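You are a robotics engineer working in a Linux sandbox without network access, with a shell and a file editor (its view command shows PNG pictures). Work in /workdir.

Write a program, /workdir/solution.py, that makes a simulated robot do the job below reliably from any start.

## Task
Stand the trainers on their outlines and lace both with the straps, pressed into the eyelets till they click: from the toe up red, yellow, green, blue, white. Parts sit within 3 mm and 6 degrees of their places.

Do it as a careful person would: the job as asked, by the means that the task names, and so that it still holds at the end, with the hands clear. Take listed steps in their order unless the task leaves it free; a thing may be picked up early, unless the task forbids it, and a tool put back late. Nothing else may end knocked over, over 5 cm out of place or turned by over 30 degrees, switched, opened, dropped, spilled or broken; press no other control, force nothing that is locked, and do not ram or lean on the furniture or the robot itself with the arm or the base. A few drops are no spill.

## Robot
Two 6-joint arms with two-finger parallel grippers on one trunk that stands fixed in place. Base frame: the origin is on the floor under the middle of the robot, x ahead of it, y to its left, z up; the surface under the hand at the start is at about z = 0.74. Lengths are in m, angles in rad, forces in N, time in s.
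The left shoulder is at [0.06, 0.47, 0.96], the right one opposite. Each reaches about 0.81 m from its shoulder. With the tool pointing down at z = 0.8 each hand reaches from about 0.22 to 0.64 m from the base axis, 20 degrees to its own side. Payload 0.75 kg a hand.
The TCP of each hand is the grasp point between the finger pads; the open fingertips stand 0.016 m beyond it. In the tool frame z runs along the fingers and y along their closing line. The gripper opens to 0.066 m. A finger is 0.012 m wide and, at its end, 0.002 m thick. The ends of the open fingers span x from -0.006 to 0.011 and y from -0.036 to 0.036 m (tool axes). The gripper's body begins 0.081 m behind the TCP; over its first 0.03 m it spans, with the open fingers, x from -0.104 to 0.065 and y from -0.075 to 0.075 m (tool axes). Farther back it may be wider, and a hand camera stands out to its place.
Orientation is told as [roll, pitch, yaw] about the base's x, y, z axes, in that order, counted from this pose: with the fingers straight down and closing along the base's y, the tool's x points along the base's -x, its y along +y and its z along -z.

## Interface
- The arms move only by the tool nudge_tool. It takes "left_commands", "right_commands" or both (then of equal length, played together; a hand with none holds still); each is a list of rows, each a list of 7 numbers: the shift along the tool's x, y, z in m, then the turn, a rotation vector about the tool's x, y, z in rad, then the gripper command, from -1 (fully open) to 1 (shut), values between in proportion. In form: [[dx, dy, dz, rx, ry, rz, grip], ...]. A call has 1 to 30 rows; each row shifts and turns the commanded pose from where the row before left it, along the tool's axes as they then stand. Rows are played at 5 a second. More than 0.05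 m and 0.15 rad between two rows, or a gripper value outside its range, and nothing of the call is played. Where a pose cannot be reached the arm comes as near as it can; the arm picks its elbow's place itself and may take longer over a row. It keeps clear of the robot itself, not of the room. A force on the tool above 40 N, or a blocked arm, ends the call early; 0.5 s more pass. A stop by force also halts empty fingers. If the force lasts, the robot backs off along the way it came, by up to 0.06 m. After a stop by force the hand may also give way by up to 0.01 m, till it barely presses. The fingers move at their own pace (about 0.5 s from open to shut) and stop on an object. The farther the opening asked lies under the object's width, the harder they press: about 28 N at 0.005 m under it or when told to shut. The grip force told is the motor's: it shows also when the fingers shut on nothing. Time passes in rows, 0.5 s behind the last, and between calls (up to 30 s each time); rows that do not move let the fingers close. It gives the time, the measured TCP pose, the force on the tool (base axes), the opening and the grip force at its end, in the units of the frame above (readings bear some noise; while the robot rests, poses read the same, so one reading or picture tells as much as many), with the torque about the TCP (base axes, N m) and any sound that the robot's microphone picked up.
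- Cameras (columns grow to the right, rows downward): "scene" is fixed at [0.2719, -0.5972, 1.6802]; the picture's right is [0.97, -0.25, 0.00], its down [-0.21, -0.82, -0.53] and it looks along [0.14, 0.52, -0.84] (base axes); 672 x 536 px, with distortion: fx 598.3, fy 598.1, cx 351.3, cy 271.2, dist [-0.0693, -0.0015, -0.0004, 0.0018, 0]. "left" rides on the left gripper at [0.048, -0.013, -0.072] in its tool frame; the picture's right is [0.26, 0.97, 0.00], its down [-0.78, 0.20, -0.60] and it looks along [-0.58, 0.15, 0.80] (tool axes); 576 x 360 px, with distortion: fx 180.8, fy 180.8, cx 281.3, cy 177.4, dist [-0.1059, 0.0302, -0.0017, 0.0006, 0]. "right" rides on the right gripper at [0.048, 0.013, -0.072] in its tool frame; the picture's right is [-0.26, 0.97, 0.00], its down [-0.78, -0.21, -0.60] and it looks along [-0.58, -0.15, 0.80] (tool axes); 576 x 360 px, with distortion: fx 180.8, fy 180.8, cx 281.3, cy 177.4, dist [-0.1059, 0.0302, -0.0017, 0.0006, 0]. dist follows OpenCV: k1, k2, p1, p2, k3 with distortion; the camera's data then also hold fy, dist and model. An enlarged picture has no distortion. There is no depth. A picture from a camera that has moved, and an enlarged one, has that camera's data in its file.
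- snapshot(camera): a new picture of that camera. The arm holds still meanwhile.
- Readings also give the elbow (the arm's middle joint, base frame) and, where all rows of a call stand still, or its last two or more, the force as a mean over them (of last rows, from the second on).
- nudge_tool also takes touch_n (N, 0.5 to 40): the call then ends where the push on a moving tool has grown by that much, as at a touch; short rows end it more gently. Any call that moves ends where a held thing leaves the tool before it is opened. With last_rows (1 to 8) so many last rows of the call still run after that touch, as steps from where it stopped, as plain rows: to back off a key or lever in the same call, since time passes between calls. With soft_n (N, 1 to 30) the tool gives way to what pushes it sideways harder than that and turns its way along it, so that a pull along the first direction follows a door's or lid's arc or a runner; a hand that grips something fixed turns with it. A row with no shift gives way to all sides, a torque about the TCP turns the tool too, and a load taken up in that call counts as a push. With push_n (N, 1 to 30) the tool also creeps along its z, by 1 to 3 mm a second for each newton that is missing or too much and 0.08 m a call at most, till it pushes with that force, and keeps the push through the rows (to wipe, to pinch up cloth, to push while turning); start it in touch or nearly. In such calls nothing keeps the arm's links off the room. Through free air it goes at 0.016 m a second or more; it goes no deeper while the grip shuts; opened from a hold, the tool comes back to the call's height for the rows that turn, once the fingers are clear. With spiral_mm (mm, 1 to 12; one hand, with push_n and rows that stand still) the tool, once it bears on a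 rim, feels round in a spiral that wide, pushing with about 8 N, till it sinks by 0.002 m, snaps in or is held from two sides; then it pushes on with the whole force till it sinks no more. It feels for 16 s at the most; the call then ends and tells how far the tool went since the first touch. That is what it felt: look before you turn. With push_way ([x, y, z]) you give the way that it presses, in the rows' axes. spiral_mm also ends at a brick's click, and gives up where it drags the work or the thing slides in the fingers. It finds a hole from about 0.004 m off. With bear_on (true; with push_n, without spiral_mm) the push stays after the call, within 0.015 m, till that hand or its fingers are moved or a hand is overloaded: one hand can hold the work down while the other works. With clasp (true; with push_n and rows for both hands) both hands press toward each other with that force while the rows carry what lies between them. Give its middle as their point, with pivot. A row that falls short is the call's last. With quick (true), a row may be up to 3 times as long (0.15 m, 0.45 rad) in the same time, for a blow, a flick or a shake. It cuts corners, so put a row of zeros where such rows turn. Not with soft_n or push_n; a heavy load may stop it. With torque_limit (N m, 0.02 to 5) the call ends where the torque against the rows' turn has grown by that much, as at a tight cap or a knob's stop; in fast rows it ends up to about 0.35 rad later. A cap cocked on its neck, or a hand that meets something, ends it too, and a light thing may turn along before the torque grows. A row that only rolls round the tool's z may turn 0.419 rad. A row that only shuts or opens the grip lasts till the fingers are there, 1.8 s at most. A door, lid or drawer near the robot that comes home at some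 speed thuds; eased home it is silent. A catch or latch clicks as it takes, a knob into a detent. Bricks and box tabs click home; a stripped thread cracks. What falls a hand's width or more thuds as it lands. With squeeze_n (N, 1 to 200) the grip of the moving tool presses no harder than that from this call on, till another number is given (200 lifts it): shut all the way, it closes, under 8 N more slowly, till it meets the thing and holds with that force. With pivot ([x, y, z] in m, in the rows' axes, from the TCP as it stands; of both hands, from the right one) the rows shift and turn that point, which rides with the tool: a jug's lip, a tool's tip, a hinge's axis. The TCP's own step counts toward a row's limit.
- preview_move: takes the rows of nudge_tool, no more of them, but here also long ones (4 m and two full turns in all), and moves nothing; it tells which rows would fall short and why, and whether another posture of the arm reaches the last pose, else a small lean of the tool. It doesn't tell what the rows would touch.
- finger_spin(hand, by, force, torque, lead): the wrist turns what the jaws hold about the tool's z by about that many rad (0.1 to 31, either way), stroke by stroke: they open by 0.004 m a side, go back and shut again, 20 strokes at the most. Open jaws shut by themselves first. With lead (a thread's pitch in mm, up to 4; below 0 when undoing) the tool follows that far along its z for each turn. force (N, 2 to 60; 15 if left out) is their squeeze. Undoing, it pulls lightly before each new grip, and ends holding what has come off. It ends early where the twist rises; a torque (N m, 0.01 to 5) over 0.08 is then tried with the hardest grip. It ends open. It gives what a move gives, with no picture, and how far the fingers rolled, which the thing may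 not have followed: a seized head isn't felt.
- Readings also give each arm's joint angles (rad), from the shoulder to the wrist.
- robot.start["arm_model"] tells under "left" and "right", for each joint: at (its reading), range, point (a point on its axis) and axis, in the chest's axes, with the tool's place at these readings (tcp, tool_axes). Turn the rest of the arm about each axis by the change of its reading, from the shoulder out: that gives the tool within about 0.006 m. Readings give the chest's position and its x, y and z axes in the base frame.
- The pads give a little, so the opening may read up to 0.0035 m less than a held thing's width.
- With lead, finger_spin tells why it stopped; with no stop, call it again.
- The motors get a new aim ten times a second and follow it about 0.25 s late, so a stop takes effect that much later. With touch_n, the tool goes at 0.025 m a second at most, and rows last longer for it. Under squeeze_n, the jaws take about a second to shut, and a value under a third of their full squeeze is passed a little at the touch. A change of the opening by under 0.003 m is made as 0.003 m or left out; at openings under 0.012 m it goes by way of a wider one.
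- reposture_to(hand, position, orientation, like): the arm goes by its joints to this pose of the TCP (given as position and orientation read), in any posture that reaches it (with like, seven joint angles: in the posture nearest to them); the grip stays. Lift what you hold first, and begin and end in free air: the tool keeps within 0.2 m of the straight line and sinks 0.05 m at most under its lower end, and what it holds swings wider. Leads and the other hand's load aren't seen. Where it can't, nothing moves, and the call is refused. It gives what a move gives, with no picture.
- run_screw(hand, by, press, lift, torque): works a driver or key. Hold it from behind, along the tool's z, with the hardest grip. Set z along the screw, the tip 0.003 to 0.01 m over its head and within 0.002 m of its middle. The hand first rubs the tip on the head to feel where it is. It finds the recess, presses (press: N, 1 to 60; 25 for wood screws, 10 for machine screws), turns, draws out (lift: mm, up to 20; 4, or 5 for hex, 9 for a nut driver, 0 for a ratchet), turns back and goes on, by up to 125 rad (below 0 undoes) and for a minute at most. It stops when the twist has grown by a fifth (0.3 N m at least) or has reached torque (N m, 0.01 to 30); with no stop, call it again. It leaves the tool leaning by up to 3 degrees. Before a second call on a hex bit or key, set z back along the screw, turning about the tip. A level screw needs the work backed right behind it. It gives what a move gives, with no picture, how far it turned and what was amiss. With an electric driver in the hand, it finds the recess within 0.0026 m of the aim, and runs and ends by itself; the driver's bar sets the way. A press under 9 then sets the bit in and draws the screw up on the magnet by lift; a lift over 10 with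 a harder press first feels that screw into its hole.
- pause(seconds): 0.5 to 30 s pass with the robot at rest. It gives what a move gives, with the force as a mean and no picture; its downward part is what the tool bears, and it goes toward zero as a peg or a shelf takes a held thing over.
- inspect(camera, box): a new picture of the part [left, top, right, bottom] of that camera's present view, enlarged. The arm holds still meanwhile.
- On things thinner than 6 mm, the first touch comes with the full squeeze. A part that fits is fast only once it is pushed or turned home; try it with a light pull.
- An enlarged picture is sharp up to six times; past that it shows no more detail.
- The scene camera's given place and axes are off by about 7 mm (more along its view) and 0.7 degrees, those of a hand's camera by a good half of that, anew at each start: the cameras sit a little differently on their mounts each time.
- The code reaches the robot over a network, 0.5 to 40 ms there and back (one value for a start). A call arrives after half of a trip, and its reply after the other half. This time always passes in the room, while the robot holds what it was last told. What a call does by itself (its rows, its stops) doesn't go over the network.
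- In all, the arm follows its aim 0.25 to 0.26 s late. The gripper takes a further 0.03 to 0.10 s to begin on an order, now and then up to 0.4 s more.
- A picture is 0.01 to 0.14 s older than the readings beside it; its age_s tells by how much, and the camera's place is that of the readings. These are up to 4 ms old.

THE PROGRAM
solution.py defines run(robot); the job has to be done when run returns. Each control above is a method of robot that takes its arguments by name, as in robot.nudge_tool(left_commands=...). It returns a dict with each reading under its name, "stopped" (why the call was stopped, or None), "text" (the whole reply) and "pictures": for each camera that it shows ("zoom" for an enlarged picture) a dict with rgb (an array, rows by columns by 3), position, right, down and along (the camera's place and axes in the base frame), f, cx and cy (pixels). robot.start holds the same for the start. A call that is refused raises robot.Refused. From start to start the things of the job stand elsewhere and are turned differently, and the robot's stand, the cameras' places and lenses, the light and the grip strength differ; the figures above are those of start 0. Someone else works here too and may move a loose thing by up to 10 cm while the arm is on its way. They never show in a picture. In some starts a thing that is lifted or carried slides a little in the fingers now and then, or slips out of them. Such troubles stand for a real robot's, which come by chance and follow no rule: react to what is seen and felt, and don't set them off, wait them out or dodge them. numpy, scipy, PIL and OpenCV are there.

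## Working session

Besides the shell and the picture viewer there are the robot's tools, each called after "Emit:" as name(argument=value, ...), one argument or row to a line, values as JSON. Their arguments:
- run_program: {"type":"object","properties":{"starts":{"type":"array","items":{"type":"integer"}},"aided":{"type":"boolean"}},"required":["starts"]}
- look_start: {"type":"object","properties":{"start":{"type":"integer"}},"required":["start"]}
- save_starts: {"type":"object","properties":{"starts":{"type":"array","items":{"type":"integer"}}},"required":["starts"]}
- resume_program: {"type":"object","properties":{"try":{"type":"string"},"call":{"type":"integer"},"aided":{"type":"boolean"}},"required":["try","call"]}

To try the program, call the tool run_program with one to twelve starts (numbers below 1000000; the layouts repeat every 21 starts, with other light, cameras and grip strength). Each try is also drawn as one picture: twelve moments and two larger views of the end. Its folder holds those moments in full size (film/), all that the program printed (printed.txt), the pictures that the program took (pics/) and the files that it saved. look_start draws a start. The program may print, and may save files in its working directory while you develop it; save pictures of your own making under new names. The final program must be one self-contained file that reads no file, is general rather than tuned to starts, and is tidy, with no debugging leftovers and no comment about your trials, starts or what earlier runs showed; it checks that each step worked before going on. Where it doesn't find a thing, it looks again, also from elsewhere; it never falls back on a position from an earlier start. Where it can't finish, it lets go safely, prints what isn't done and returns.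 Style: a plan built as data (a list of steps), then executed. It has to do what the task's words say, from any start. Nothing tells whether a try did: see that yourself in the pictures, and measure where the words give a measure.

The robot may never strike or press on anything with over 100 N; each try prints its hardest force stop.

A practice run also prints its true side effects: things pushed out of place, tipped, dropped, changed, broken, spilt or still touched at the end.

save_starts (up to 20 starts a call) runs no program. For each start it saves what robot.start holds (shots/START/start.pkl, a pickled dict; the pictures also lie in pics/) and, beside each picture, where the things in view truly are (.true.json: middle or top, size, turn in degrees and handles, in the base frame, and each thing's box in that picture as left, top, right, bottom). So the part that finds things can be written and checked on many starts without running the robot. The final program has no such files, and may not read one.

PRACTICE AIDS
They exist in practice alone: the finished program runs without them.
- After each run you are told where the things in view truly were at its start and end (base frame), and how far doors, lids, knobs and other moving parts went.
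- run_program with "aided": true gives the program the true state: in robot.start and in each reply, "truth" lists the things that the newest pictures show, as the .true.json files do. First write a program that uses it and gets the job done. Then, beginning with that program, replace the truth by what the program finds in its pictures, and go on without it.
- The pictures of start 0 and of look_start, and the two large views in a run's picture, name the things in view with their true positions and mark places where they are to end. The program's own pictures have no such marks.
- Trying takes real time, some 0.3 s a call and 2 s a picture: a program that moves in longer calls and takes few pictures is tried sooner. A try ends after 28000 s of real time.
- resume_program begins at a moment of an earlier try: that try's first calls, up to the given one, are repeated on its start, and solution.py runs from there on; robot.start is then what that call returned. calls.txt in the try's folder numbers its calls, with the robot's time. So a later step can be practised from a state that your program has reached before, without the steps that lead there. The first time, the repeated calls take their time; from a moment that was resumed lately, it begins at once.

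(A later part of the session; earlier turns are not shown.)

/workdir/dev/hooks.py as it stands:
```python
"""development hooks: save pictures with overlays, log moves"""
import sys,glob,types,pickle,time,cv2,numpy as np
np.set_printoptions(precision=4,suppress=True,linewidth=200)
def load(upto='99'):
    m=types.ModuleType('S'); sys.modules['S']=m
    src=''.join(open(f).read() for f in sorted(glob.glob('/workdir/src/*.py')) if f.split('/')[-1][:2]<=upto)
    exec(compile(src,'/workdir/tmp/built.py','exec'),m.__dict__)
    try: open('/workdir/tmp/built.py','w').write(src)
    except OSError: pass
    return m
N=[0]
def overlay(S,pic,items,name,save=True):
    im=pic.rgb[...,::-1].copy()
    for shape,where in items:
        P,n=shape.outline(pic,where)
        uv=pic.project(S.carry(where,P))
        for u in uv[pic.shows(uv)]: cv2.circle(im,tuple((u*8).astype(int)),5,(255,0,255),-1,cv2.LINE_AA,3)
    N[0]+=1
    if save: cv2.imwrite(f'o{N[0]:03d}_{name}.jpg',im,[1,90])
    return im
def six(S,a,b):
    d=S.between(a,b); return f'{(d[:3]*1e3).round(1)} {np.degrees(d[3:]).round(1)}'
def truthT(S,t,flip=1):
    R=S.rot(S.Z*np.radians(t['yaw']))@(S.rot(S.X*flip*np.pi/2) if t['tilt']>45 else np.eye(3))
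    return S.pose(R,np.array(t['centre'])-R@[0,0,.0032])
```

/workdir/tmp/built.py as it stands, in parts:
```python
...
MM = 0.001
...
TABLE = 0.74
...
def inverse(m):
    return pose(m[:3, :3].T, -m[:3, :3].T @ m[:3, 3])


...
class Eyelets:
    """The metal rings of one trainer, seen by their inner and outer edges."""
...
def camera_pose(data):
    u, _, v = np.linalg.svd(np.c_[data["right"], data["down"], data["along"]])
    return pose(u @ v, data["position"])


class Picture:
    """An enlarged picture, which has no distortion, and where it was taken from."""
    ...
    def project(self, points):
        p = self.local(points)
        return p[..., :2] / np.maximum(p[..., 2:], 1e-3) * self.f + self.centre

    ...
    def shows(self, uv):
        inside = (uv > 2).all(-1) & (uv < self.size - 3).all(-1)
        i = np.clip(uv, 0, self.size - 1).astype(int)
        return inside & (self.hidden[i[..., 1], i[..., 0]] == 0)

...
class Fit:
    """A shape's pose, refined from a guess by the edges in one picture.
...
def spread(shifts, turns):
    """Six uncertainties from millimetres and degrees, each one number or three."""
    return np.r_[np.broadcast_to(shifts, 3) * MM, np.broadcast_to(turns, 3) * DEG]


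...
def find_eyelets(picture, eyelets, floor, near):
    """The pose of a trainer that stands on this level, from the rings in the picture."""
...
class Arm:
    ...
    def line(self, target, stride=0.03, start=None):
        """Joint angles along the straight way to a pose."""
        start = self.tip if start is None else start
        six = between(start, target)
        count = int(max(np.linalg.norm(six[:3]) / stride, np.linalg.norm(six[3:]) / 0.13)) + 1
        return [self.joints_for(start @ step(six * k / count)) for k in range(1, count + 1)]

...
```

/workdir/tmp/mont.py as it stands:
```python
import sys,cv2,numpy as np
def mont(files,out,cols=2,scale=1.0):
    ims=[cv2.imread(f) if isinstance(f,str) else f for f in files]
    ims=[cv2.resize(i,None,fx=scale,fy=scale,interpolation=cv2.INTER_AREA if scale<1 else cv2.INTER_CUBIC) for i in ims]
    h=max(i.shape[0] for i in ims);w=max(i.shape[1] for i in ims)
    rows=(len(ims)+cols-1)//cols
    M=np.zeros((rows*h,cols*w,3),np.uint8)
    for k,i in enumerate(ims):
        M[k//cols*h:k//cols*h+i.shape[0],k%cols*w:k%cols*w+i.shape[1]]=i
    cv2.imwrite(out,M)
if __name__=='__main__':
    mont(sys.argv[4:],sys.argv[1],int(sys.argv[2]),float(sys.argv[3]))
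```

View /workdir/tmp/m.jpg

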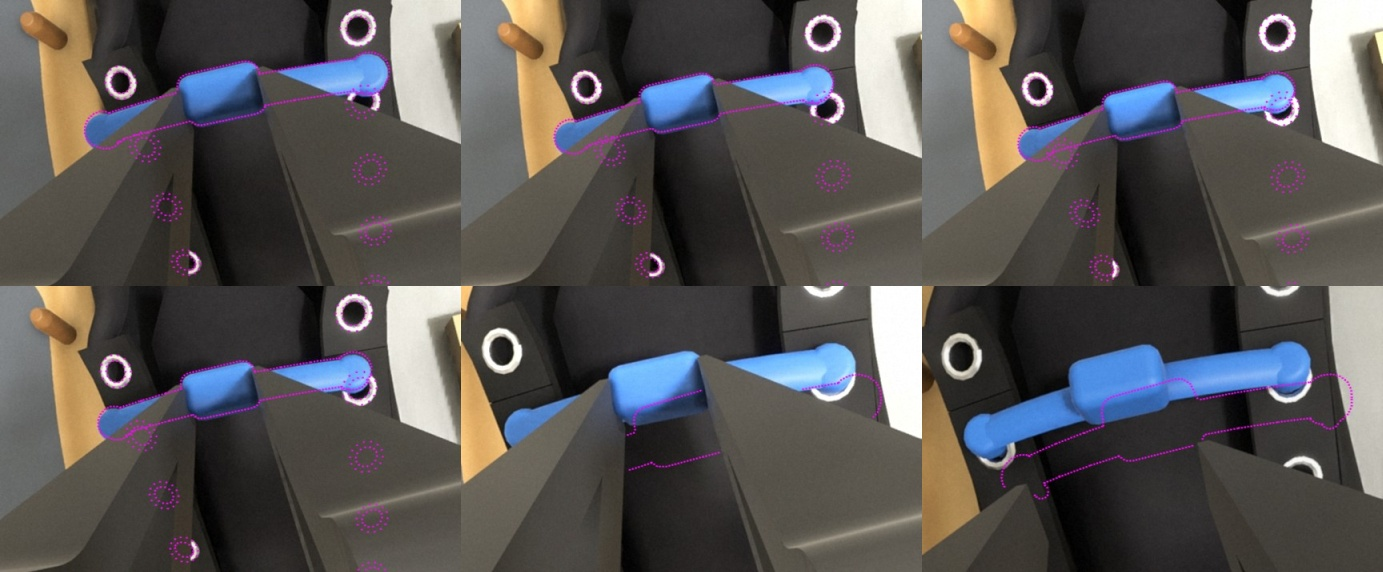

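View /workdir/runs/011_start0/film.png

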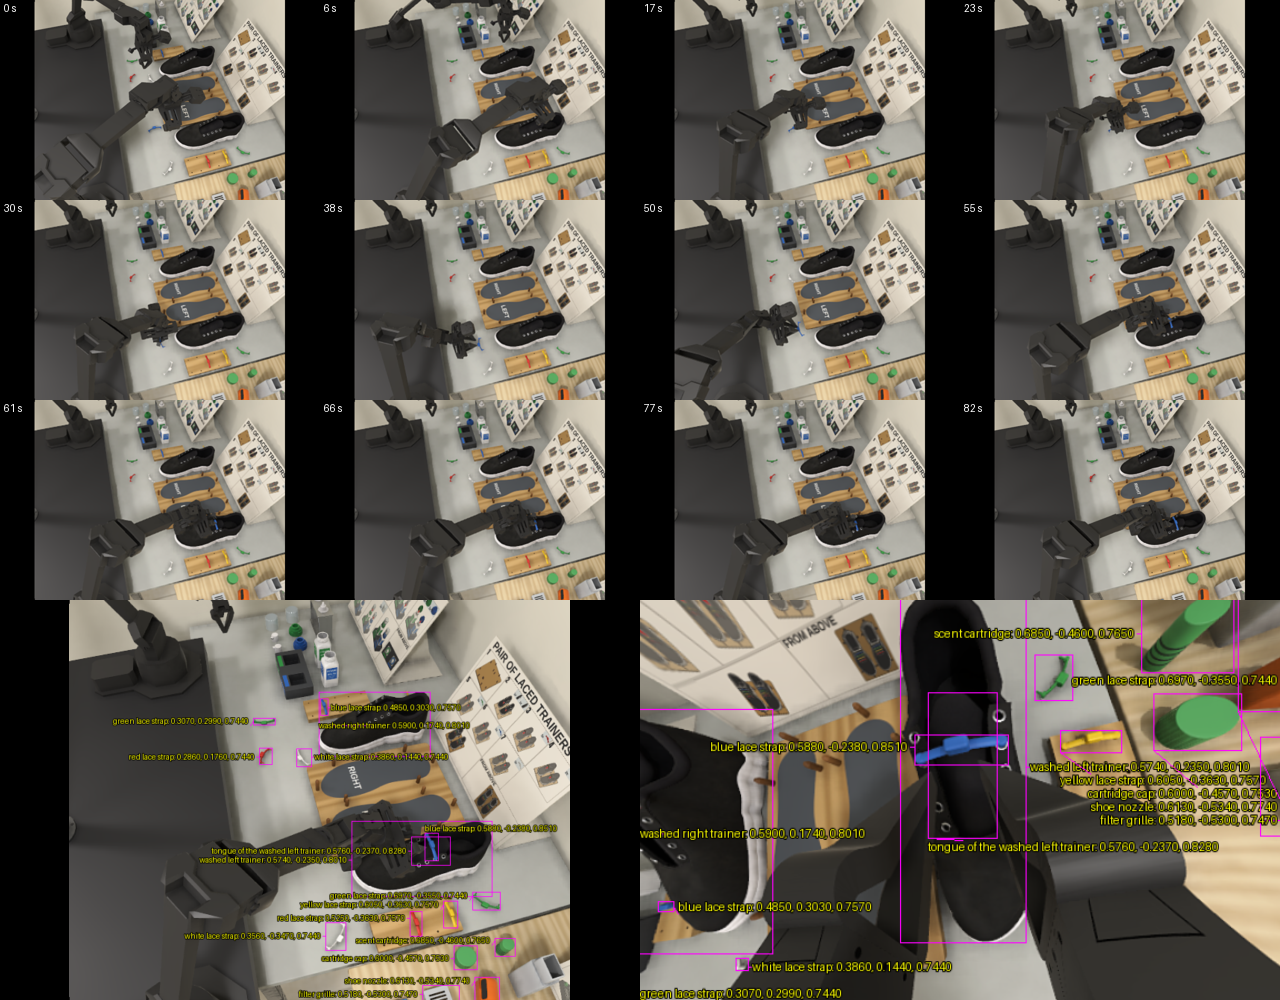

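```bash
cd /workdir && tail -18 runs/011_start0/calls.txt | cut -c1-400; ls runs/011_start0/pics | tail -5
```

```text
60 68.0 s nudge_tool
61 69.0 s nudge_tool
62 69.0 s inspect
63 70.3 s nudge_tool
64 70.3 s inspect
65 71.6 s nudge_tool
66 72.5 s nudge_tool
67 73.5 s nudge_tool
68 74.5 s nudge_tool
69 75.5 s nudge_tool
70 76.4 s nudge_tool
71 77.4 s nudge_tool
72 78.3 s nudge_tool
73 78.3 s inspect
74 79.3 s nudge_tool
75 80.6 s nudge_tool
76 81.6 s nudge_tool
77 81.6 s inspect
075_zoom.png
086_zoom.json
086_zoom.png
090_zoom.json
090_zoom.png
```

```bash
cd /workdir && df -h . | tail -1 && cat > solution.py <<'E'
import numpy as np, pickle
np.set_printoptions(precision=4,suppress=True,linewidth=200)
def run(robot):
    log=[]
    def show(r,tag):
        log.append(r)
        t=r['text']; extra=[l for l in t.split('\n') if not l.startswith(('left_','right_','chest','t:'))]
        print(tag,r['t'],r['right_position'],r['right_orientation'],r['right_contact_force'],r['right_moment'],r['right_gripper_width'],r['stopped'],extra,[k for k in r if not k.startswith(('left_','right_','chest'))])
    show(robot.start,'s')
    for n in (10,20,30):
        r=robot.nudge_tool(right_commands=[[0]*6+[1]]*15,push_n=n,push_way=[-0.707,0,0.707]); show(r,n)
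        robot.inspect(camera='right',box=[200,100,400,225])
    for k in range(4):
        r=robot.nudge_tool(right_commands=[[-.004,0,.004,0,0,0,1]]*3); show(r,k)
E
```

```text
/dev/vda        252G  1.8G   80G   3% /
```

Emit:
resume_program(
  try="runs/011_start0",
  call=65,
)

```text
start 0: the program ran to its end; ended at 84 s after 10 calls; force stops 1, the hardest at 40 N; side effects: tr left tongue is still touched; picture: runs/012_start0/film.png
truly, at the start (base frame, m): washed left trainer middle [0.566, -0.241, 0.801], turned 89.0 degrees; washed right trainer middle [0.59, 0.174, 0.801], turned 87.0 degrees; red lace strap middle [0.525, -0.363, 0.757], turned -90.0 degrees; yellow lace strap middle [0.605, -0.363, 0.757], turned -90.0 degrees; green lace strap middle [0.697, -0.355, 0.744], turned -44.0 degrees; blue lace strap middle [0.339, -0.15, 0.744], turned -175.0 degrees; white lace strap middle [0.356, -0.347, 0.744], turned 43.0 degrees; red lace strap middle [0.286, 0.176, 0.744], turned -124.0 degrees; green lace strap middle [0.307, 0.299, 0.744], turned -9.0 degrees; blue lace strap middle [0.485, 0.303, 0.757], turned -90.0 degrees; white lace strap middle [0.386, 0.144, 0.744], turned -74.0 degrees; tongue of the washed left trainer middle [0.568, -0.243, 0.828], turned to -0.0 degrees (shut 0.0, open 50.0); tongue of the washed right trainer middle [0.592, 0.175, 0.828], turned to -0.0 degrees (shut 0.0, open 50.0); pleated air filter middle [0.435, -0.53, 0.75], turned -90.0 degrees; cartridge cap middle [0.6, -0.457, 0.753], turned -90.0 degrees; filter grille middle [0.518, -0.53, 0.747], turned -90.0 degrees
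truly, at the end (base frame, m): washed left trainer middle [0.594, -0.229, 0.801], turned 91.0 degrees; washed right trainer middle [0.59, 0.174, 0.801], turned 87.0 degrees; red lace strap middle [0.525, -0.363, 0.757], turned -90.0 degrees; yellow lace strap middle [0.605, -0.363, 0.757], turned -90.0 degrees; green lace strap middle [0.697, -0.355, 0.744], turned -44.0 degrees; blue lace strap middle [0.608, -0.23, 0.851], turned 90.0 degrees; white lace strap middle [0.356, -0.347, 0.744], turned 43.0 degrees; red lace strap middle [0.286, 0.176, 0.744], turned -124.0 degrees; green lace strap middle [0.307, 0.299, 0.744], turned -9.0 degrees; blue lace strap middle [0.485, 0.303, 0.757], turned -90.0 degrees; white lace strap middle [0.386, 0.144, 0.744], turned -74.0 degrees; tongue of the washed left trainer middle [0.596, -0.231, 0.828], turned to -0.0 degrees (shut 0.0, open 50.0); cartridge cap middle [0.6, -0.457, 0.753], turned -90.0 degrees; scent cartridge middle [0.685, -0.46, 0.765], turned -90.0 degrees; shoe nozzle middle [0.613, -0.534, 0.774], turned -110.0 degrees; filter grille middle [0.518, -0.53, 0.747], turned -90.0 degrees
truly, parts that move: tongue of the washed left trainer turns from 0 (shut) to 50 (open) degrees: -0 at the start, -0 to -0 on the way, -0 at the end; tongue of the washed right trainer turns from 0 (shut) to 50 (open) degrees: -0 at the start, -0 to -0 on the way, -0 at the end
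a turn about the tool's z of", 'heard', 'pictures']
20 78.7 [0.5798, -0.2466, 0.8665] [-0.067, 0.822, 3.074] [-8.8, -3.0, 28.3] [-0.5, -0.12, -0.6] 0.015 None ["right joints allow a turn about the tool's z of: [4.538, -1.571]"] ['stopped', 'text', 't', "right joints allow a turn about the tool's z of", 'pictures']
30 80.2 [0.582, -0.2451, 0.8662] [-0.081, 0.838, 3.065] [3.4, 1.9, -0.7] [0.03, 0.02, 0.07] 0.015 stopped in row 5 (right hand): the force on the tool passed its limit at 40 N (the readings are from after the stop); the commanded pose is now the measured one ["right joints allow a turn about the tool's z of: [4.538, -1.571]", 'stops so far: 1, the hardest at 40 N', 'stopped in row 5 (right hand): the force on the tool passed its limit at 40 N (the readings are from after the stop); the commanded pose is now the measured one'] ['stopped', 'text', 't', "right joints allow a turn about the tool's z of", 'stops so far', 'stopped in row 5 (right hand)', 'pictures']
0 81.3 [0.5854, -0.2432, 0.8665] [-0.091, 0.866, 3.061] [-2.7, 0.8, 9.5] [-0.49, -0.02, -0.51] 0.015 None ["right joints allow a turn about the tool's z of: [4.363, -1.745]", 'stops so far: 1, the hardest at 40 N'] ['stopped', 'text', 't', "right joints allow a turn about the tool's z of", 'stops so far', 'pictures']
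1 82.5 [0.5894, -0.2413, 0.8666] [-0.11, 0.892, 3.047] [-16.7, -8.2, 22.3] [-0.21, -0.01, -0.22] 0.015 None ["right joints allow a turn about the tool's z of: [4.189, -1.745]", 'stops so far: 1, the hardest at 40 N'] ['stopped', 'text', 't', "right joints allow a turn about the tool's z of", 'stops so far', 'pictures']
2 83.6 [0.5938, -0.2379, 0.8614] [-0.131, 0.909, 3.032] [-15.2, -6.2, 24.0] [-0.13, -0.09, -0.23] 0.0159 None ["right joints allow a turn about the tool's z of: [4.189, -1.92]", 'stops so far: 1, the hardest at 40 N'] ['stopped', 'text', 't', "right joints allow a turn about the tool's z of", 'stops so far', 'pictures']
3 84.3 [0.5912, -0.2383, 0.8442] [-0.113, 0.885, 3.044] [-2.2, -1.7, 1.4] [0.12, 0.03, 0.16] 0.0 stopped in row 1 (right hand): the held thing left the tool; the commanded pose is now the measured one ["right joints allow a turn about the tool's z of: [4.189, -1.92]", 'stops so far: 1, the hardest at 40 N', 'stopped in row 1 (right hand): the held thing left the tool; the commanded pose is now the measured one'] ['stopped', 'text', 't', "right joints allow a turn about the tool's z of", 'stops so far', 'stopped in row 1 (right hand)', 'pictures']
```

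```bash
cd /workdir && head -3 runs/012_start0/printed.txt | cut -c1-700
```

```text
s 71.6 [0.5714, -0.2496, 0.8684] [-0.038, 0.761, 3.095] [3.0, 1.6, 7.4] [-0.32, 0.01, -0.32] 0.0147 None ["right joints allow a turn about the tool's z of: [4.712, -1.222]"] ['stopped', 'text', 't', "right joints allow a turn about the tool's z of", 'pictures', 'arm_model']
10 75.1 [0.5738, -0.2484, 0.8666] [-0.05, 0.778, 3.087] [-2.1, 0.8, 13.6] [-0.27, -0.08, -0.45] 0.0147 None ["right joints allow a turn about the tool's z of: [4.712, -1.396]", 'heard: snap'] ['stopped', 'text', 't', "right joints allow a turn about the tool's z of", 'heard', 'pictures']
20 78.7 [0.5798, -0.2466, 0.8665] [-0.067, 0.822, 3.074] [-8.8, -3.0, 28.3] [-0.5, -0.12, -0.6] 0.015 None ["right joints allow a turn about the tool's z of: [4.538, -1.571]"] ['stopped', 'text', 't', "right joints allow a turn about the tool's z of", 'pictures']
```

```bash
cd /workdir
ls runs; ls runs/00[3-9]*/z_* | tr '\n' ' '; python -c "
import json;d=json.load(open('/workdir/shots/0/pics/'+[f for f in __import__('os').listdir('/workdir/shots/0/pics') if 'scene.true' in f][0]));print(d if isinstance(d,dict) and 0 else str(d)[:700])"
```

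```text
002_start1
003_start0
004_start0
005_start0
006_start0
006_start7
007_start0
008_start0
008_start4
009_start0
010_start0
011_start0
012_start0
runs/003_start0/z_b.png runs/003_start0/z_card.png runs/003_start0/z_card1.png runs/003_start0/z_card2.png runs/003_start0/z_eye.png runs/003_start0/z_g.png runs/003_start0/z_r.png runs/003_start0/z_rack.png runs/003_start0/z_shoe.png runs/003_start0/z_w.png runs/004_start0/z_f1.png runs/004_start0/z_gl.png runs/004_start0/z_gl2.png runs/004_start0/z_gr.png runs/004_start0/z_gr2.png runs/004_start0/z_l.png runs/006_start0/z_b10left.png runs/006_start0/z_b11left.png runs/006_start0/z_b6right.png runs/006_start0/z_b7right.png runs/006_start0/z_b8right.png runs/006_start0/z_b9left.png runs/006_start0/z_e0left.png runs/006_start0/z_e0right.png runs/006_start0/z_e1left.png runs/006_start0/z_e1right.png runs/006_start0/z_e2left.png runs/006_start0/z_e2right.png runs/006_start0/z_e3left.png runs/006_start0/z_e3right.png runs/006_start0/z_e4left.png runs/006_start0/z_e4right.png runs/006_start0/z_e5left.png runs/006_start0/z_e5right.png runs/006_start0/z_f0left.png runs/006_start0/z_f0right.png runs/006_start0/z_f10left.png runs/006_start0/z_f11left.png runs/006_start0/z_f1left.png runs/006_start0/z_f1right.png runs/006_start0/z_f2left.png runs/006_start0/z_f2right.png runs/006_start0/z_f3left.png runs/006_start0/z_f3right.png runs/006_start0/z_f4left.png runs/006_start0/z_f4right.png runs/006_start0/z_f5left.png runs/006_start0/z_f5right.png runs/006_start0/z_f6right.png runs/006_start0/z_f7right.png runs/006_start0/z_f8right.png runs/006_start0/z_f9left.png runs/006_start0/z_s0.png runs/006_start0/z_s1.png runs/006_start0/z_s2left.png runs/006_start0/z_s2right.png runs/006_start7/z_b10left.png runs/006_start7/z_b11left.png runs/006_start7/z_b6right.png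 runs/006_start7/z_b7right.png runs/006_start7/z_b8right.png runs/006_start7/z_b9left.png runs/006_start7/z_e0left.png runs/006_start7/z_e0right.png runs/006_start7/z_e1left.png runs/006_start7/z_e1right.png runs/006_start7/z_e2left.png runs/006_start7/z_e2right.png runs/006_start7/z_e3left.png runs/006_start7/z_e3right.png runs/006_start7/z_e4left.png runs/006_start7/z_e4right.png runs/006_start7/z_e5left.png runs/006_start7/z_e5right.png runs/006_start7/z_f0left.png runs/006_start7/z_f0right.png runs/006_start7/z_f10left.png runs/006_start7/z_f11left.png runs/006_start7/z_f1left.png runs/006_start7/z_f1right.png runs/006_start7/z_f2left.png runs/006_start7/z_f2right.png runs/006_start7/z_f3left.png runs/006_start7/z_f3right.png runs/006_start7/z_f4left.png runs/006_start7/z_f4right.png runs/006_start7/z_f5left.png runs/006_start7/z_f5right.png runs/006_start7/z_f6right.png runs/006_start7/z_f7right.png runs/006_start7/z_f8right.png runs/006_start7/z_f9left.png runs/006_start7/z_s0.png runs/006_start7/z_s1.png runs/006_start7/z_s2left.png runs/006_start7/z_s2right.png runs/007_start0/z_b0right.png runs/007_start0/z_b1right.png runs/007_start0/z_b2right.png runs/007_start0/z_b3left.png runs/007_start0/z_b4left.png runs/007_start0/z_b5left.png runs/007_start0/z_blue.png runs/007_start0/z_blue2.png runs/007_start0/z_card.png runs/007_start0/z_card2.png runs/007_start0/z_cardf.png runs/007_start0/z_f0right.png runs/007_start0/z_f1right.png runs/007_start0/z_f2right.png runs/007_start0/z_f3left.png runs/007_start0/z_f4left.png runs/007_start0/z_f5left.png runs/007_start0/z_fin-90.png runs/007_start0/z_fin0.png runs/007_start0/z_finf-90.png runs/007_start0/z_finf0.png runs/007_start0/z_lf.png runs/007_start0/z_lown.png runs/007_start0/z_rack.png runs/007_start0/z_red.png runs/007_start0/z_red2.png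 runs/007_start0/z_rf.png runs/008_start0/z_e10left.png runs/008_start0/z_e10right.png runs/008_start0/z_e11left.png runs/008_start0/z_e11right.png runs/008_start0/z_e12left.png runs/008_start0/z_e12right.png runs/008_start0/z_e13left.png runs/008_start0/z_e13right.png runs/008_start0/z_e14left.png runs/008_start0/z_e14right.png runs/008_start0/z_e15left.png runs/008_start0/z_e15right.png runs/008_start0/z_e16left.png runs/008_start0/z_e16right.png runs/008_start0/z_e17left.png runs/008_start0/z_e17right.png runs/008_start0/z_e18left.png runs/008_start0/z_e18right.png runs/008_start0/z_e19left.png runs/008_start0/z_e19right.png runs/008_start0/z_e1left.png runs/008_start0/z_e1right.png runs/008_start0/z_e20left.png runs/008_start0/z_e20right.png runs/008_start0/z_e21left.png runs/008_start0/z_e21right.png runs/008_start0/z_e2left.png runs/008_start0/z_e2right.png runs/008_start0/z_e3left.png runs/008_start0/z_e3right.png runs/008_start0/z_e4left.png runs/008_start0/z_e4right.png runs/008_start0/z_e5left.png runs/008_start0/z_e5right.png runs/008_start0/z_e6left.png runs/008_start0/z_e6right.png runs/008_start0/z_e7left.png runs/008_start0/z_e7right.png runs/008_start0/z_e8left.png runs/008_start0/z_e8right.png runs/008_start0/z_e9left.png runs/008_start0/z_e9right.png runs/008_start0/z_s1.png runs/008_start0/z_tip-1left.png runs/008_start0/z_tip-1right.png runs/008_start0/z_tip0.4left.png runs/008_start0/z_tip0.4right.png runs/008_start4/z_e0left.png runs/008_start4/z_e0right.png runs/008_start4/z_e10left.png runs/008_start4/z_e10right.png runs/008_start4/z_e11left.png runs/008_start4/z_e11right.png runs/008_start4/z_e12left.png runs/008_start4/z_e12right.png runs/008_start4/z_e13left.png runs/008_start4/z_e13right.png runs/008_start4/z_e14left.png runs/008_start4/z_e14right.png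 runs/008_start4/z_e15left.png runs/008_start4/z_e15right.png runs/008_start4/z_e16left.png runs/008_start4/z_e16right.png runs/008_start4/z_e17left.png runs/008_start4/z_e17right.png runs/008_start4/z_e18left.png runs/008_start4/z_e18right.png runs/008_start4/z_e19left.png runs/008_start4/z_e19right.png runs/008_start4/z_e1left.png runs/008_start4/z_e1right.png runs/008_start4/z_e20left.png runs/008_start4/z_e20right.png runs/008_start4/z_e21left.png runs/008_start4/z_e21right.png runs/008_start4/z_e2left.png runs/008_start4/z_e2right.png runs/008_start4/z_e3left.png runs/008_start4/z_e3right.png runs/008_start4/z_e4left.png runs/008_start4/z_e4right.png runs/008_start4/z_e5left.png runs/008_start4/z_e5right.png runs/008_start4/z_e6left.png runs/008_start4/z_e6right.png runs/008_start4/z_e7left.png runs/008_start4/z_e7right.png runs/008_start4/z_e8left.png runs/008_start4/z_e8right.png runs/008_start4/z_e9left.png runs/008_start4/z_e9right.png runs/008_start4/z_s1.png runs/008_start4/z_tip-1left.png runs/008_start4/z_tip-1right.png runs/008_start4/z_tip0.4left.png runs/008_start4/z_tip0.4right.png {'time_s': 0.0, 'things': [{'name': 'washed left trainer', 'centre': [0.566, -0.241, 0.801], 'size': [0.112, 0.305, 0.122], 'yaw': 89.0, 'tilt': 0, 'foot_top_z': [0.74, 0.862], 'box': [375, 301, 564, 401]}, {'name': 'washed right trainer', 'centre': [0.59, 0.174, 0.801], 'size': [0.112, 0.305, 0.122], 'yaw': 87.0, 'tilt': 0, 'foot_top_z': [0.74, 0.862], 'box': [335, 123, 484, 209]}, {'name': 'red lace strap', 'centre': [0.525, -0.363, 0.757], 'size': [0.056, 0.009, 0.024], 'yaw': -90.0, 'tilt': 0, 'foot_top_z': [0.745, 0.769], 'box': [457, 417, 473, 450]}, {'name': 'yellow lace strap', 'centre': [0.605, -0.363, 0.757], 'size': [0.061, 0.009, 0.024], 'yaw': -90.0, 'tilt': 0, 'foot_top_z':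 [0.
```

```bash
cd /workdir && python tmp/mont.py tmp/m.jpg 3 0.85 runs/003_start0/z_shoe.png runs/006_start0/z_f1right.png runs/006_start0/z_f3right.png runs/007_start0/z_f1right.png runs/007_start0/z_b1right.png runs/007_start0/z_b4left.png runs/006_start0/z_s1.png runs/006_start7/z_s1.png runs/008_start4/z_s1.png
```

```text
(no output)
```

View /workdir/tmp/m.jpg

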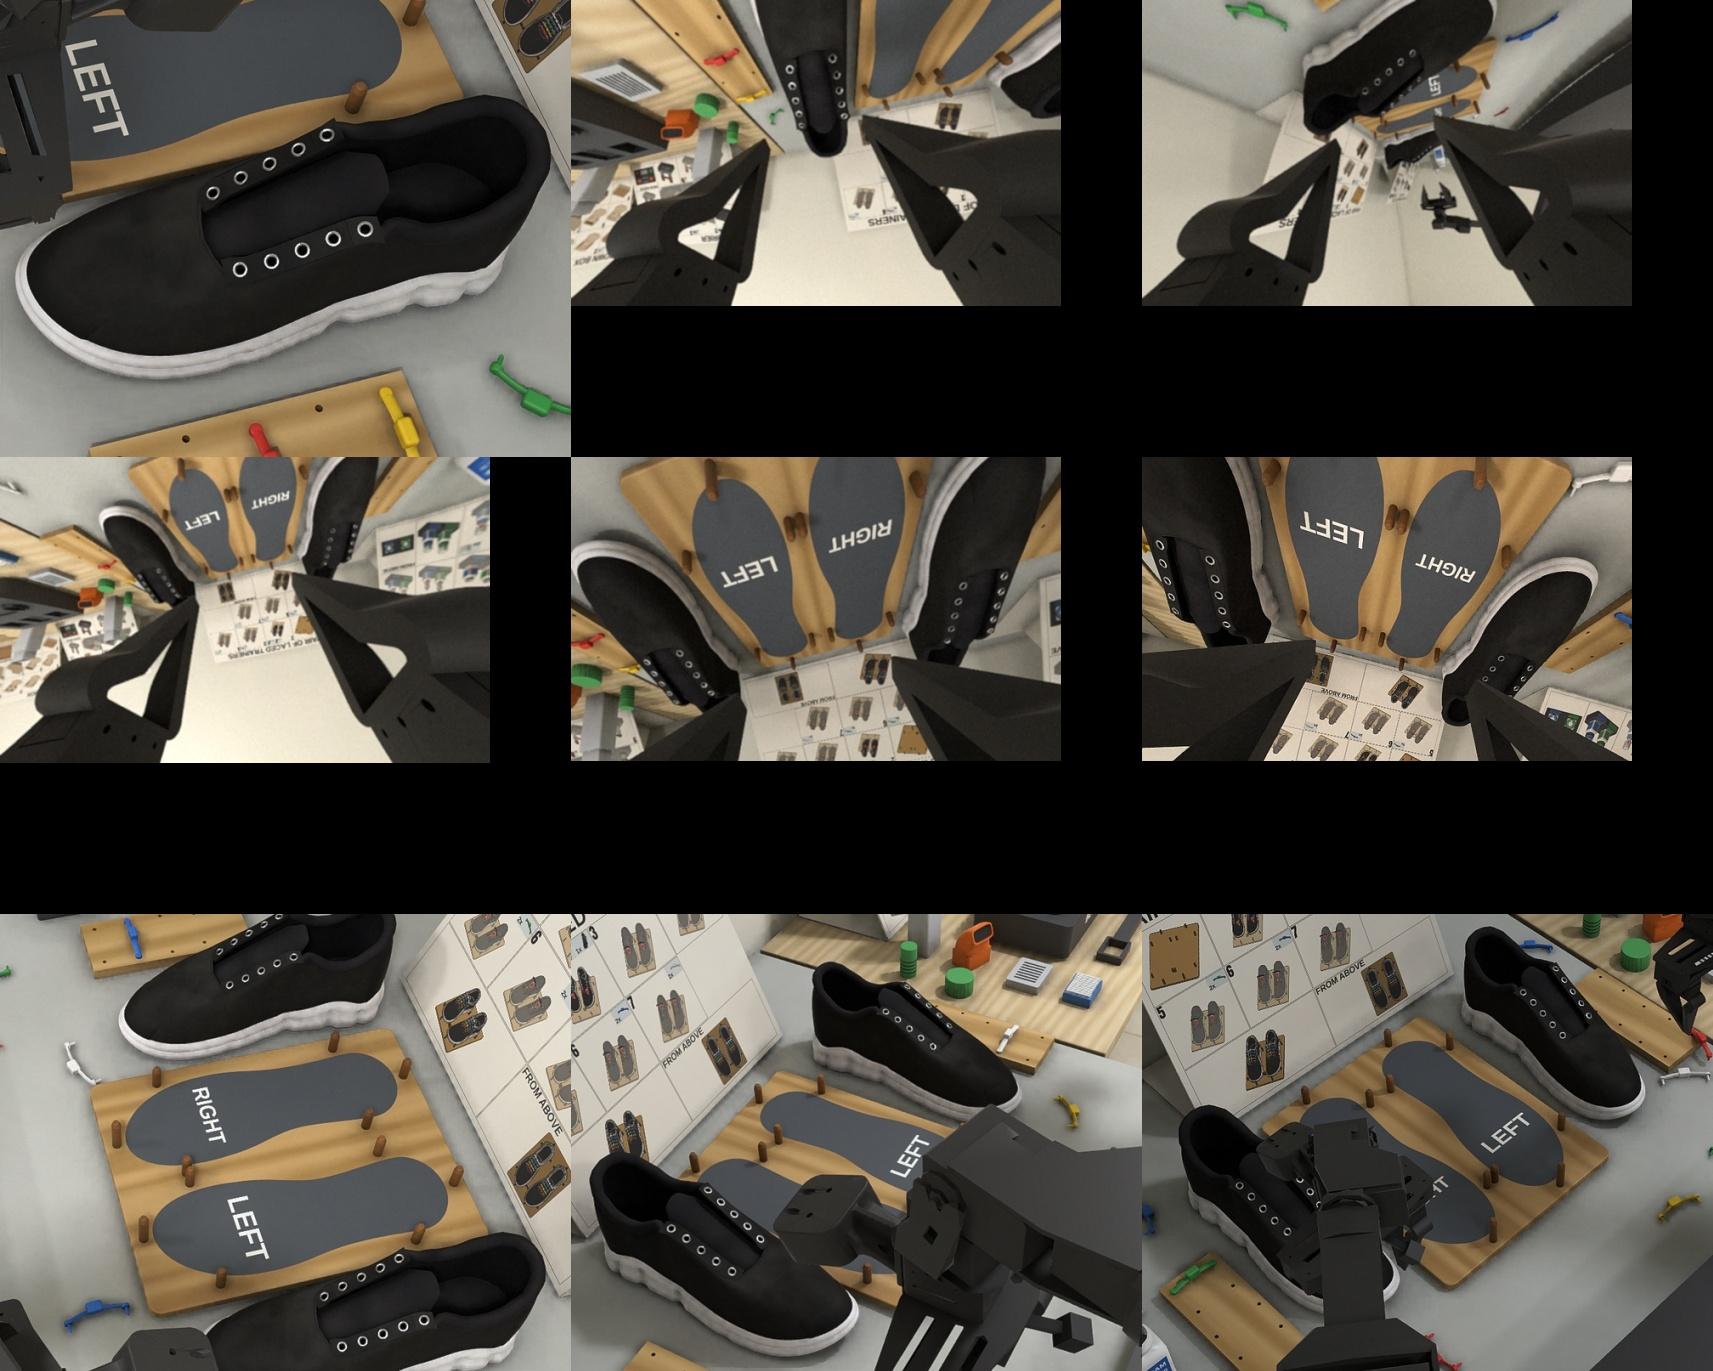

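```bash
cd /workdir && cat > tmp/r1.py <<'E'
import sys; sys.path.insert(0,'/workdir/dev')
from hooks import *
S=load(); globals().update({k:v for k,v in S.__dict__.items() if not k.startswith('__')})
for run in ['003_start0','006_start0','006_start7','007_start0','008_start0','008_start4']:
    d=pickle.load(open(f'runs/{run}/data.pkl','rb'))
    print(run,type(d),len(d)); 
    k=list(d)[:3] if isinstance(d,dict) else None
    print(k, [ (list(d[x]) if isinstance(d[x],dict) else type(d[x])) for x in k][:1] if k else (type(d[0]),))
E
python tmp/r1.py; sed -n 1,25p dev/ba_eye.py | cut -c1-220
```

```text
import sys; sys.path.insert(0,'/workdir/dev')
from lib import *
from scipy.optimize import least_squares
def rings(rgb,minr=2.0):
    g=cv2.GaussianBlur(rgb.min(2),(0,0),0.6); out=[]
    for th in (95,):
        cs,hi=cv2.findContours((g>th).astype(np.uint8),cv2.RETR_CCOMP,cv2.CHAIN_APPROX_NONE)
        for c,h in zip(cs,hi[0]):
            if h[3]>=0 or h[2]<0 or len(c)<12 or len(c)>250: continue
            e=cv2.fitEllipse(c); a=cv2.contourArea(c)
            if abs(np.pi*e[1][0]*e[1][1]/4/max(a,1)-1)>0.1: continue
            ai=cv2.contourArea(cs[h[2]])
            if ai<0.12*a: continue
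            out.append([*e[0],*e[1],e[2],ai/a])
    return np.array(out).reshape(-1,6)
def shoeT(t): return T(Rz(np.radians(t['yaw']-90)),[*t['centre'][:2],0.74])
def order(P):
    # P in shoe frame approx -> 5 (y<0) then 5 (y>0), toe first
    i=np.argsort(P[:,1]); a,b=i[:5],i[5:]
    return np.r_[a[np.argsort(P[a,0])],b[np.argsort(P[b,0])]]
if __name__=='__main__':
    obs=[];shoes=[]
    for si,run in enumerate(['006_start0','006_start7']):
        d=pickle.load(open(f'/workdir/runs/{run}/data.pkl','rb')); tr={t['name']:t for t in d['start']['truth']}
        S={'right':shoeT(tr['washed left trainer']),'left':shoeT(tr['washed right trainer'])}Traceback (most recent call last):
  File "/workdir/tmp/r1.py", line 5, in <module>
    d=pickle.load(open(f'runs/{run}/data.pkl','rb'))
                  ~~~~^^^^^^^^^^^^^^^^^^^^^^^^^^^^^
FileNotFoundError: [Errno 2] No such file or directory: 'runs/003_start0/data.pkl'
```

```bash
cd /workdir && sed -i "s/'003_start0',//" tmp/r1.py && python tmp/r1.py 2>&1 | cut -c1-400; python - <<'E'
import pickle
d=pickle.load(open('/workdir/runs/006_start0/data.pkl','rb'))
for k,v in d.items():
    if k.startswith('s'): print(k,type(v),list(v) if isinstance(v,dict) and k!='start' else '')
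E
```

```text
006_start0 <class 'dict'> 3
['shots', 'log', 'start'] [<class 'list'>]
006_start7 <class 'dict'> 3
['shots', 'log', 'start'] [<class 'list'>]
007_start0 <class 'dict'> 3
['shots', 'log', 'start'] [<class 'list'>]
008_start0 <class 'dict'> 3
['shots', 'log', 'start'] [<class 'list'>]
008_start4 <class 'dict'> 3
['shots', 'log', 'start'] [<class 'list'>]
shots <class 'list'> 
start <class 'dict'> 
```

```bash
cd /workdir && grep -n "def shot" -A12 dev/lib.py | cut -c1-240; python - <<'E'
import pickle
d=pickle.load(open('/workdir/runs/006_start0/data.pkl','rb'))
s=d['shots'][0]; print(type(s), list(s) if isinstance(s,dict) else [type(x) for x in s])
E
```

```text
112:    def shot(s,name,c,box=None):
113-        r=s.robot.inspect(camera=c,box=[int(b) for b in box]) if box is not None else s.robot.snapshot(camera=c)
114-        p=dict(r['pictures']['zoom' if box is not None else c]); p['name']=name; p['cam']=c; p['truth']=r.get('truth')
115-        p['read']={k:v for k,v in s.r.items() if k not in('pictures','text','truth')}
116-        s.shots.append(p); cv2.imwrite(f'z_{name}.png',p['rgb'][...,::-1]); return p
117-    def zoom_at(s,name,c,P,zoom):
118-        p=dict(s.robot.start['pictures'][c]); H,W=p['rgb'].shape[:2]
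119-        C=camT(p) if c=='scene' else s.at(c)@s.camtool[c]
120-        u,v=proj(p,P,C)[0]; w,hh=W/zoom/2,H/zoom/2
121-        u=np.clip(u,w,W-w); v=np.clip(v,hh,H-hh)
122-        return s.shot(name,c,[u-w,v-hh,u+w,v+hh])
123-    def save(s): pickle.dump({'shots':s.shots,'log':s.log,'start':s.robot.start},open('data.pkl','wb'))
<class 'dict'> ['position', 'right', 'down', 'along', 'f', 'cx', 'cy', 'fy', 'dist', 'model', 'age_s', 'rgb', 'name', 'cam', 'truth', 'read']
```

```bash
cd /workdir && cat > tmp/r1.py <<'E'
import sys; sys.path.insert(0,'/workdir/dev')
from hooks import *
S=load(); globals().update({k:v for k,v in S.__dict__.items() if not k.startswith('__')})
out=[]
for run in ['006_start0','006_start7','007_start0','008_start0','008_start4']:
    d=pickle.load(open(f'runs/{run}/data.pkl','rb')); tr={t['name']:t for t in d['start']['truth']}
    for s in d['shots']:
        if s['name'][0] not in 'esb' or s['name'].startswith('blue'): continue
        for nm,mir in(('washed left trainer',False),('washed right trainer',True)):
            p=Picture(s,camera_pose(s)); c=np.r_[tr[nm]['centre'][:2],0.84]
            uv=p.project(c)
            if not p.shows(uv[None])[0]: continue
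            E=Eyelets(mir); g=find_eyelets(p,E,TABLE,c)
            if g is None or np.linalg.norm(g[:2,3]-c[:2])>0.04: continue
            f=Fit(p,E,'white',g,spread(10,5),1.0*MM)
            if f.support>.8:
                cam=inverse(f.pose)@p.pose; out.append(dict(run=run,name=s['name'],mir=mir,data=s,cam=cam,shoe=f.pose,truth=tr[nm]))
                print(len(out)-1,run,s['name'],int(mir),(cam[:3,3]*1e3).round(),end=' | ')
pickle.dump(out,open('tmp/shoeviews.pkl','wb'))
E
python tmp/r1.py 2>&1
```

```text
0 006_start0 s0 0 [-260. -387.  935.] | 1 006_start0 s1 0 [-286. -369.  942.] | 2 006_start0 s2right 0 [-288. -364.  944.] | 3 006_start0 s2left 1 [-269. -786.  947.] | 4 006_start0 e0right 0 [-74. -27. 292.] | 5 006_start0 e0left 1 [-64.  24. 292.] | 6 006_start0 e1right 0 [-148.    2.  233.] | 7 006_start0 e1left 1 [-136.   -6.  233.] | 8 006_start0 e2right 0 [-105. -104.  240.] | 9 006_start0 e2left 1 [-104.   95.  241.] | 10 006_start0 e3right 0 [ -31. -170.  239.] | 11 006_start0 e3left 1 [-38. 164. 245.] | 12 006_start0 e4right 0 [-112.   64.  262.] | 13 006_start0 e4left 1 [-94. -60. 270.] | 14 006_start0 e5right 0 [-91. -25. 339.] | 15 006_start0 e5left 1 [-83.  17. 340.] | 16 006_start7 s1 1 [-444.  463.  804.] | 17 006_start7 s2right 0 [-410.  883.  803.] | 18 006_start7 s2left 1 [-449.  459.  802.] | 19 006_start7 e0right 0 [-60. -17. 284.] | 20 006_start7 e0left 1 [-67.  32. 297.] | 21 006_start7 e1right 0 [-125.    5.  226.] | 22 006_start7 e1left 1 [-143.   -0.  234.] | 23 006_start7 e2left 1 [-105.  105.  245.] | 24 006_start7 e3right 0 [ -33. -151.  238.] | 25 006_start7 e4right 0 [-87.  58. 259.] | 26 006_start7 e4left 1 [-103.  -59.  272.] | 27 006_start7 e5right 0 [-66. -31. 346.] | 28 006_start7 e5left 1 [-76.  41. 358.] | 29 006_start7 b7right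 0 [-153.  228.  249.] | 30 006_start7 b10left 1 [-154. -180.  309.] | Traceback (most recent call last):
  File "/workdir/tmp/r1.py", line 6, in <module>
    d=pickle.load(open(f'runs/{run}/data.pkl','rb')); tr={t['name']:t for t in d['start']['truth']}
                                                                               ~~~~~~~~~~^^^^^^^^^
KeyError: 'truth'
```

```bash
cd /workdir && sed -i "s/\['006_start0','006_start7','007_start0','008_start0','008_start4'\]/['006_start0','006_start7']/" tmp/r1.py && python tmp/r1.py >/dev/null && cat > tmp/r2.py <<'E'
import sys; sys.path.insert(0,'/workdir/dev'); sys.path.insert(0,'/workdir/tmp')
from hooks import *; from mont import mont
S=load(); globals().update({k:v for k,v in S.__dict__.items() if not k.startswith('__')})
V=pickle.load(open('tmp/shoeviews.pkl','rb'))
def rect(i,mode,val,k=3):
    v=V[i]; p=Picture(v['data'],v['cam']); m=-1 if v['mir'] else 1
    xs=np.arange(-20,165,1/k); ys=np.arange(70,-70,-1/k) if mode=='z' else np.arange(140,0,-1/k)
    gx,gy=np.meshgrid(xs,ys)
    P=np.stack([gx,gy*m,gx*0+val],-1) if mode=='z' else np.stack([gx,gx*0+val*m,gy],-1)
    uv=p.project(P*MM).astype(np.float32); im=cv2.remap(p.rgb[...,::-1].copy(),uv[...,0],uv[...,1],cv2.INTER_CUBIC)
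    im=(np.clip(im/110,0,1)**.8*255).astype(np.uint8)
    for x in range(0,165,20):
        cv2.line(im,((x+20)*k,0),((x+20)*k,999),(0,160,255),1); cv2.putText(im,str(x),((x+20)*k,12),0,.4,(0,0,255))
    for y in range(-60,140,20):
        r=int((ys[0]-y)*k); cv2.line(im,(0,r),(999,r),(0,160,255),1); cv2.putText(im,str(y),(0,r),0,.4,(0,0,255))
    cv2.putText(im,f"{i} {mode}={val} cam{(v['cam'][:3,3]*[1e3,1e3*m,1e3]).round()}",(60,im.shape[0]-8),0,.5,(255,0,0),2)
    return im
mont([rect(*a) for a in[(14,'z',100),(27,'z',100),(2,'z',100),(10,'y',-35),(17,'y',35),(3,'y',35)]],'tmp/m.jpg',3,1)
E
python tmp/r2.py
```

```text
(no output)
```

View /workdir/tmp/m.jpg

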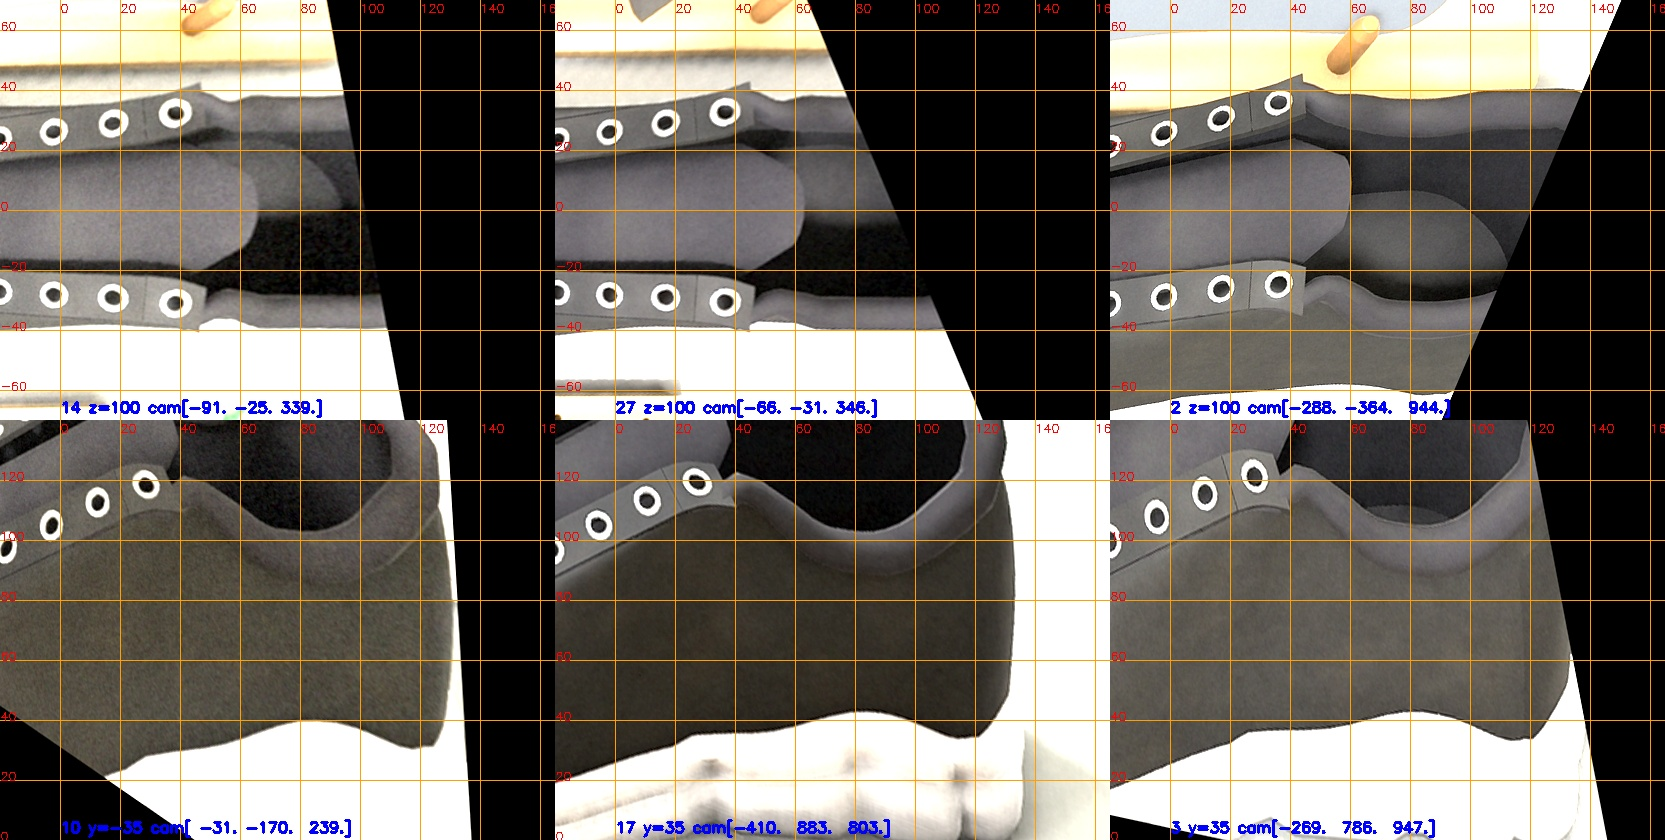

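```bash
cd /workdir && cat > tmp/r3.py <<'E'
import sys; sys.path.insert(0,'/workdir/dev'); sys.path.insert(0,'/workdir/tmp')
from hooks import *; from mont import mont
S=load(); globals().update({k:v for k,v in S.__dict__.items() if not k.startswith('__')})
V=pickle.load(open('tmp/shoeviews.pkl','rb'))
v=V[1]; p=Picture(v['data'],camera_pose(v['data'])); print(v['shoe'][:3,3],v['truth'])
k=3; xs=np.arange(340,750,1/k); ys=np.arange(140,-200,-1/k); gx,gy=np.meshgrid(xs,ys)
uv=p.project(np.stack([gx,gy,gx*0+750],-1)*MM).astype(np.float32); im=cv2.remap(p.rgb[...,::-1].copy(),uv[...,0],uv[...,1],cv2.INTER_CUBIC)
cv2.imwrite('tmp/board.png',im)
b=im.astype(float); m=((b[...,0]-b[...,2])>-25)&(b.max(2)>45)
n,l,st,c=cv2.connectedComponentsWithStats(cv2.morphologyEx(m.astype(np.uint8),cv2.MORPH_OPEN,np.ones((9,9))))
for s in st[1:]:
    if s[4]>50000: print(340+s[0]/k,340+(s[0]+s[2])/k,140-s[1]/k,140-(s[1]+s[3])/k,s[2]/k,s[3]/k)
for x in range(340,750,20):
    cv2.line(im,((x-340)*k,0),((x-340)*k,1999),(255,160,0),1); cv2.putText(im,str(x),((x-340)*k,12),0,.4,(0,0,255))
for y in range(-200,140,20):
    r=int((140-y)*k); cv2.line(im,(0,r),(1999,r),(255,160,0),1); cv2.putText(im,str(y),(0,r),0,.4,(0,0,255))
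cv2.imwrite('tmp/m.jpg',im)
import json,glob
for i in range(20):
    t=json.load(open(glob.glob(f'shots/{i}/pics/*scene.true.json')[0]))['things']
    print(i,[(x['centre'][:2],x['yaw']) for x in t if x['name'].startswith('washed')],sorted({x['centre'][1] for x in t if 'strap' in x['name'] and x['centre'][2]>.75}))
E
python tmp/r3.py
```

```text
[ 0.5578 -0.2487  0.7309] {'name': 'washed left trainer', 'centre': [0.566, -0.241, 0.801], 'size': [0.112, 0.305, 0.122], 'yaw': 89.0, 'tilt': 0, 'foot_top_z': [0.74, 0.862]}
340.0 750.0 140.0 -200.0 410.0 340.0
408.0 701.0 79.0 -24.0 293.0 103.0
407.0 700.0 -54.0 -158.33333333333331 293.0 104.33333333333333
0 [([0.566, -0.241], 89.0), ([0.59, 0.174], 87.0)] [-0.363, 0.303]
1 [([0.539, -0.234], 87.0), ([0.557, 0.178], 85.0)] [-0.363]
2 [([0.563, -0.229], 88.0), ([0.571, 0.183], 86.0)] [-0.363]
3 [([0.524, -0.239], 90.0), ([0.557, 0.175], 89.0)] [-0.363, 0.303]
4 [([0.56, -0.246], 90.0), ([0.573, 0.187], 93.0)] [-0.386, 0.303]
5 [([0.592, -0.227], 90.0), ([0.588, 0.183], 90.0)] [-0.363, -0.359, 0.303]
6 [([0.581, -0.248], 91.0), ([0.581, 0.178], 85.0)] [0.303]
7 [([0.571, -0.2], 90.0), ([0.593, 0.212], 88.0)] [-0.313, 0.353]
8 [([0.575, -0.244], 93.0), ([0.56, 0.186], 90.0)] [-0.363, 0.275]
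9 [([0.578, -0.243], 91.0), ([0.484, 0.175], 91.0)] [-0.363]
10 [([0.601, -0.229], 87.0), ([0.564, 0.162], 86.0)] [-0.363, 0.303]
11 [([0.554, -0.229], 94.0), ([0.573, 0.173], 90.0)] [-0.363, 0.303]
12 [([0.445, -0.228], 89.0), ([0.596, 0.17], 88.0)] [-0.32, 0.303]
13 [([0.49, -0.237], 92.0), ([0.577, 0.185], 91.0)] [-0.363, 0.349]
14 [([0.558, -0.249], 88.0), ([0.586, 0.191], 91.0)] [-0.363, -0.361, 0.303]
15 [([0.577, -0.229], 96.0), ([0.562, 0.177], 90.0)] [-0.363]
16 [([0.595, -0.239], 94.0), ([0.583, 0.176], 85.0)] [-0.363]
17 [([0.58, -0.241], 89.0), ([0.556, 0.181], 91.0)] [-0.363, -0.339, 0.303]
18 [([0.568, -0.237], 92.0), ([0.594, 0.177], 96.0)] [-0.361, 0.304]
19 [([0.577, -0.237], 90.0), ([0.564, 0.175], 89.0)] [0.303]
```

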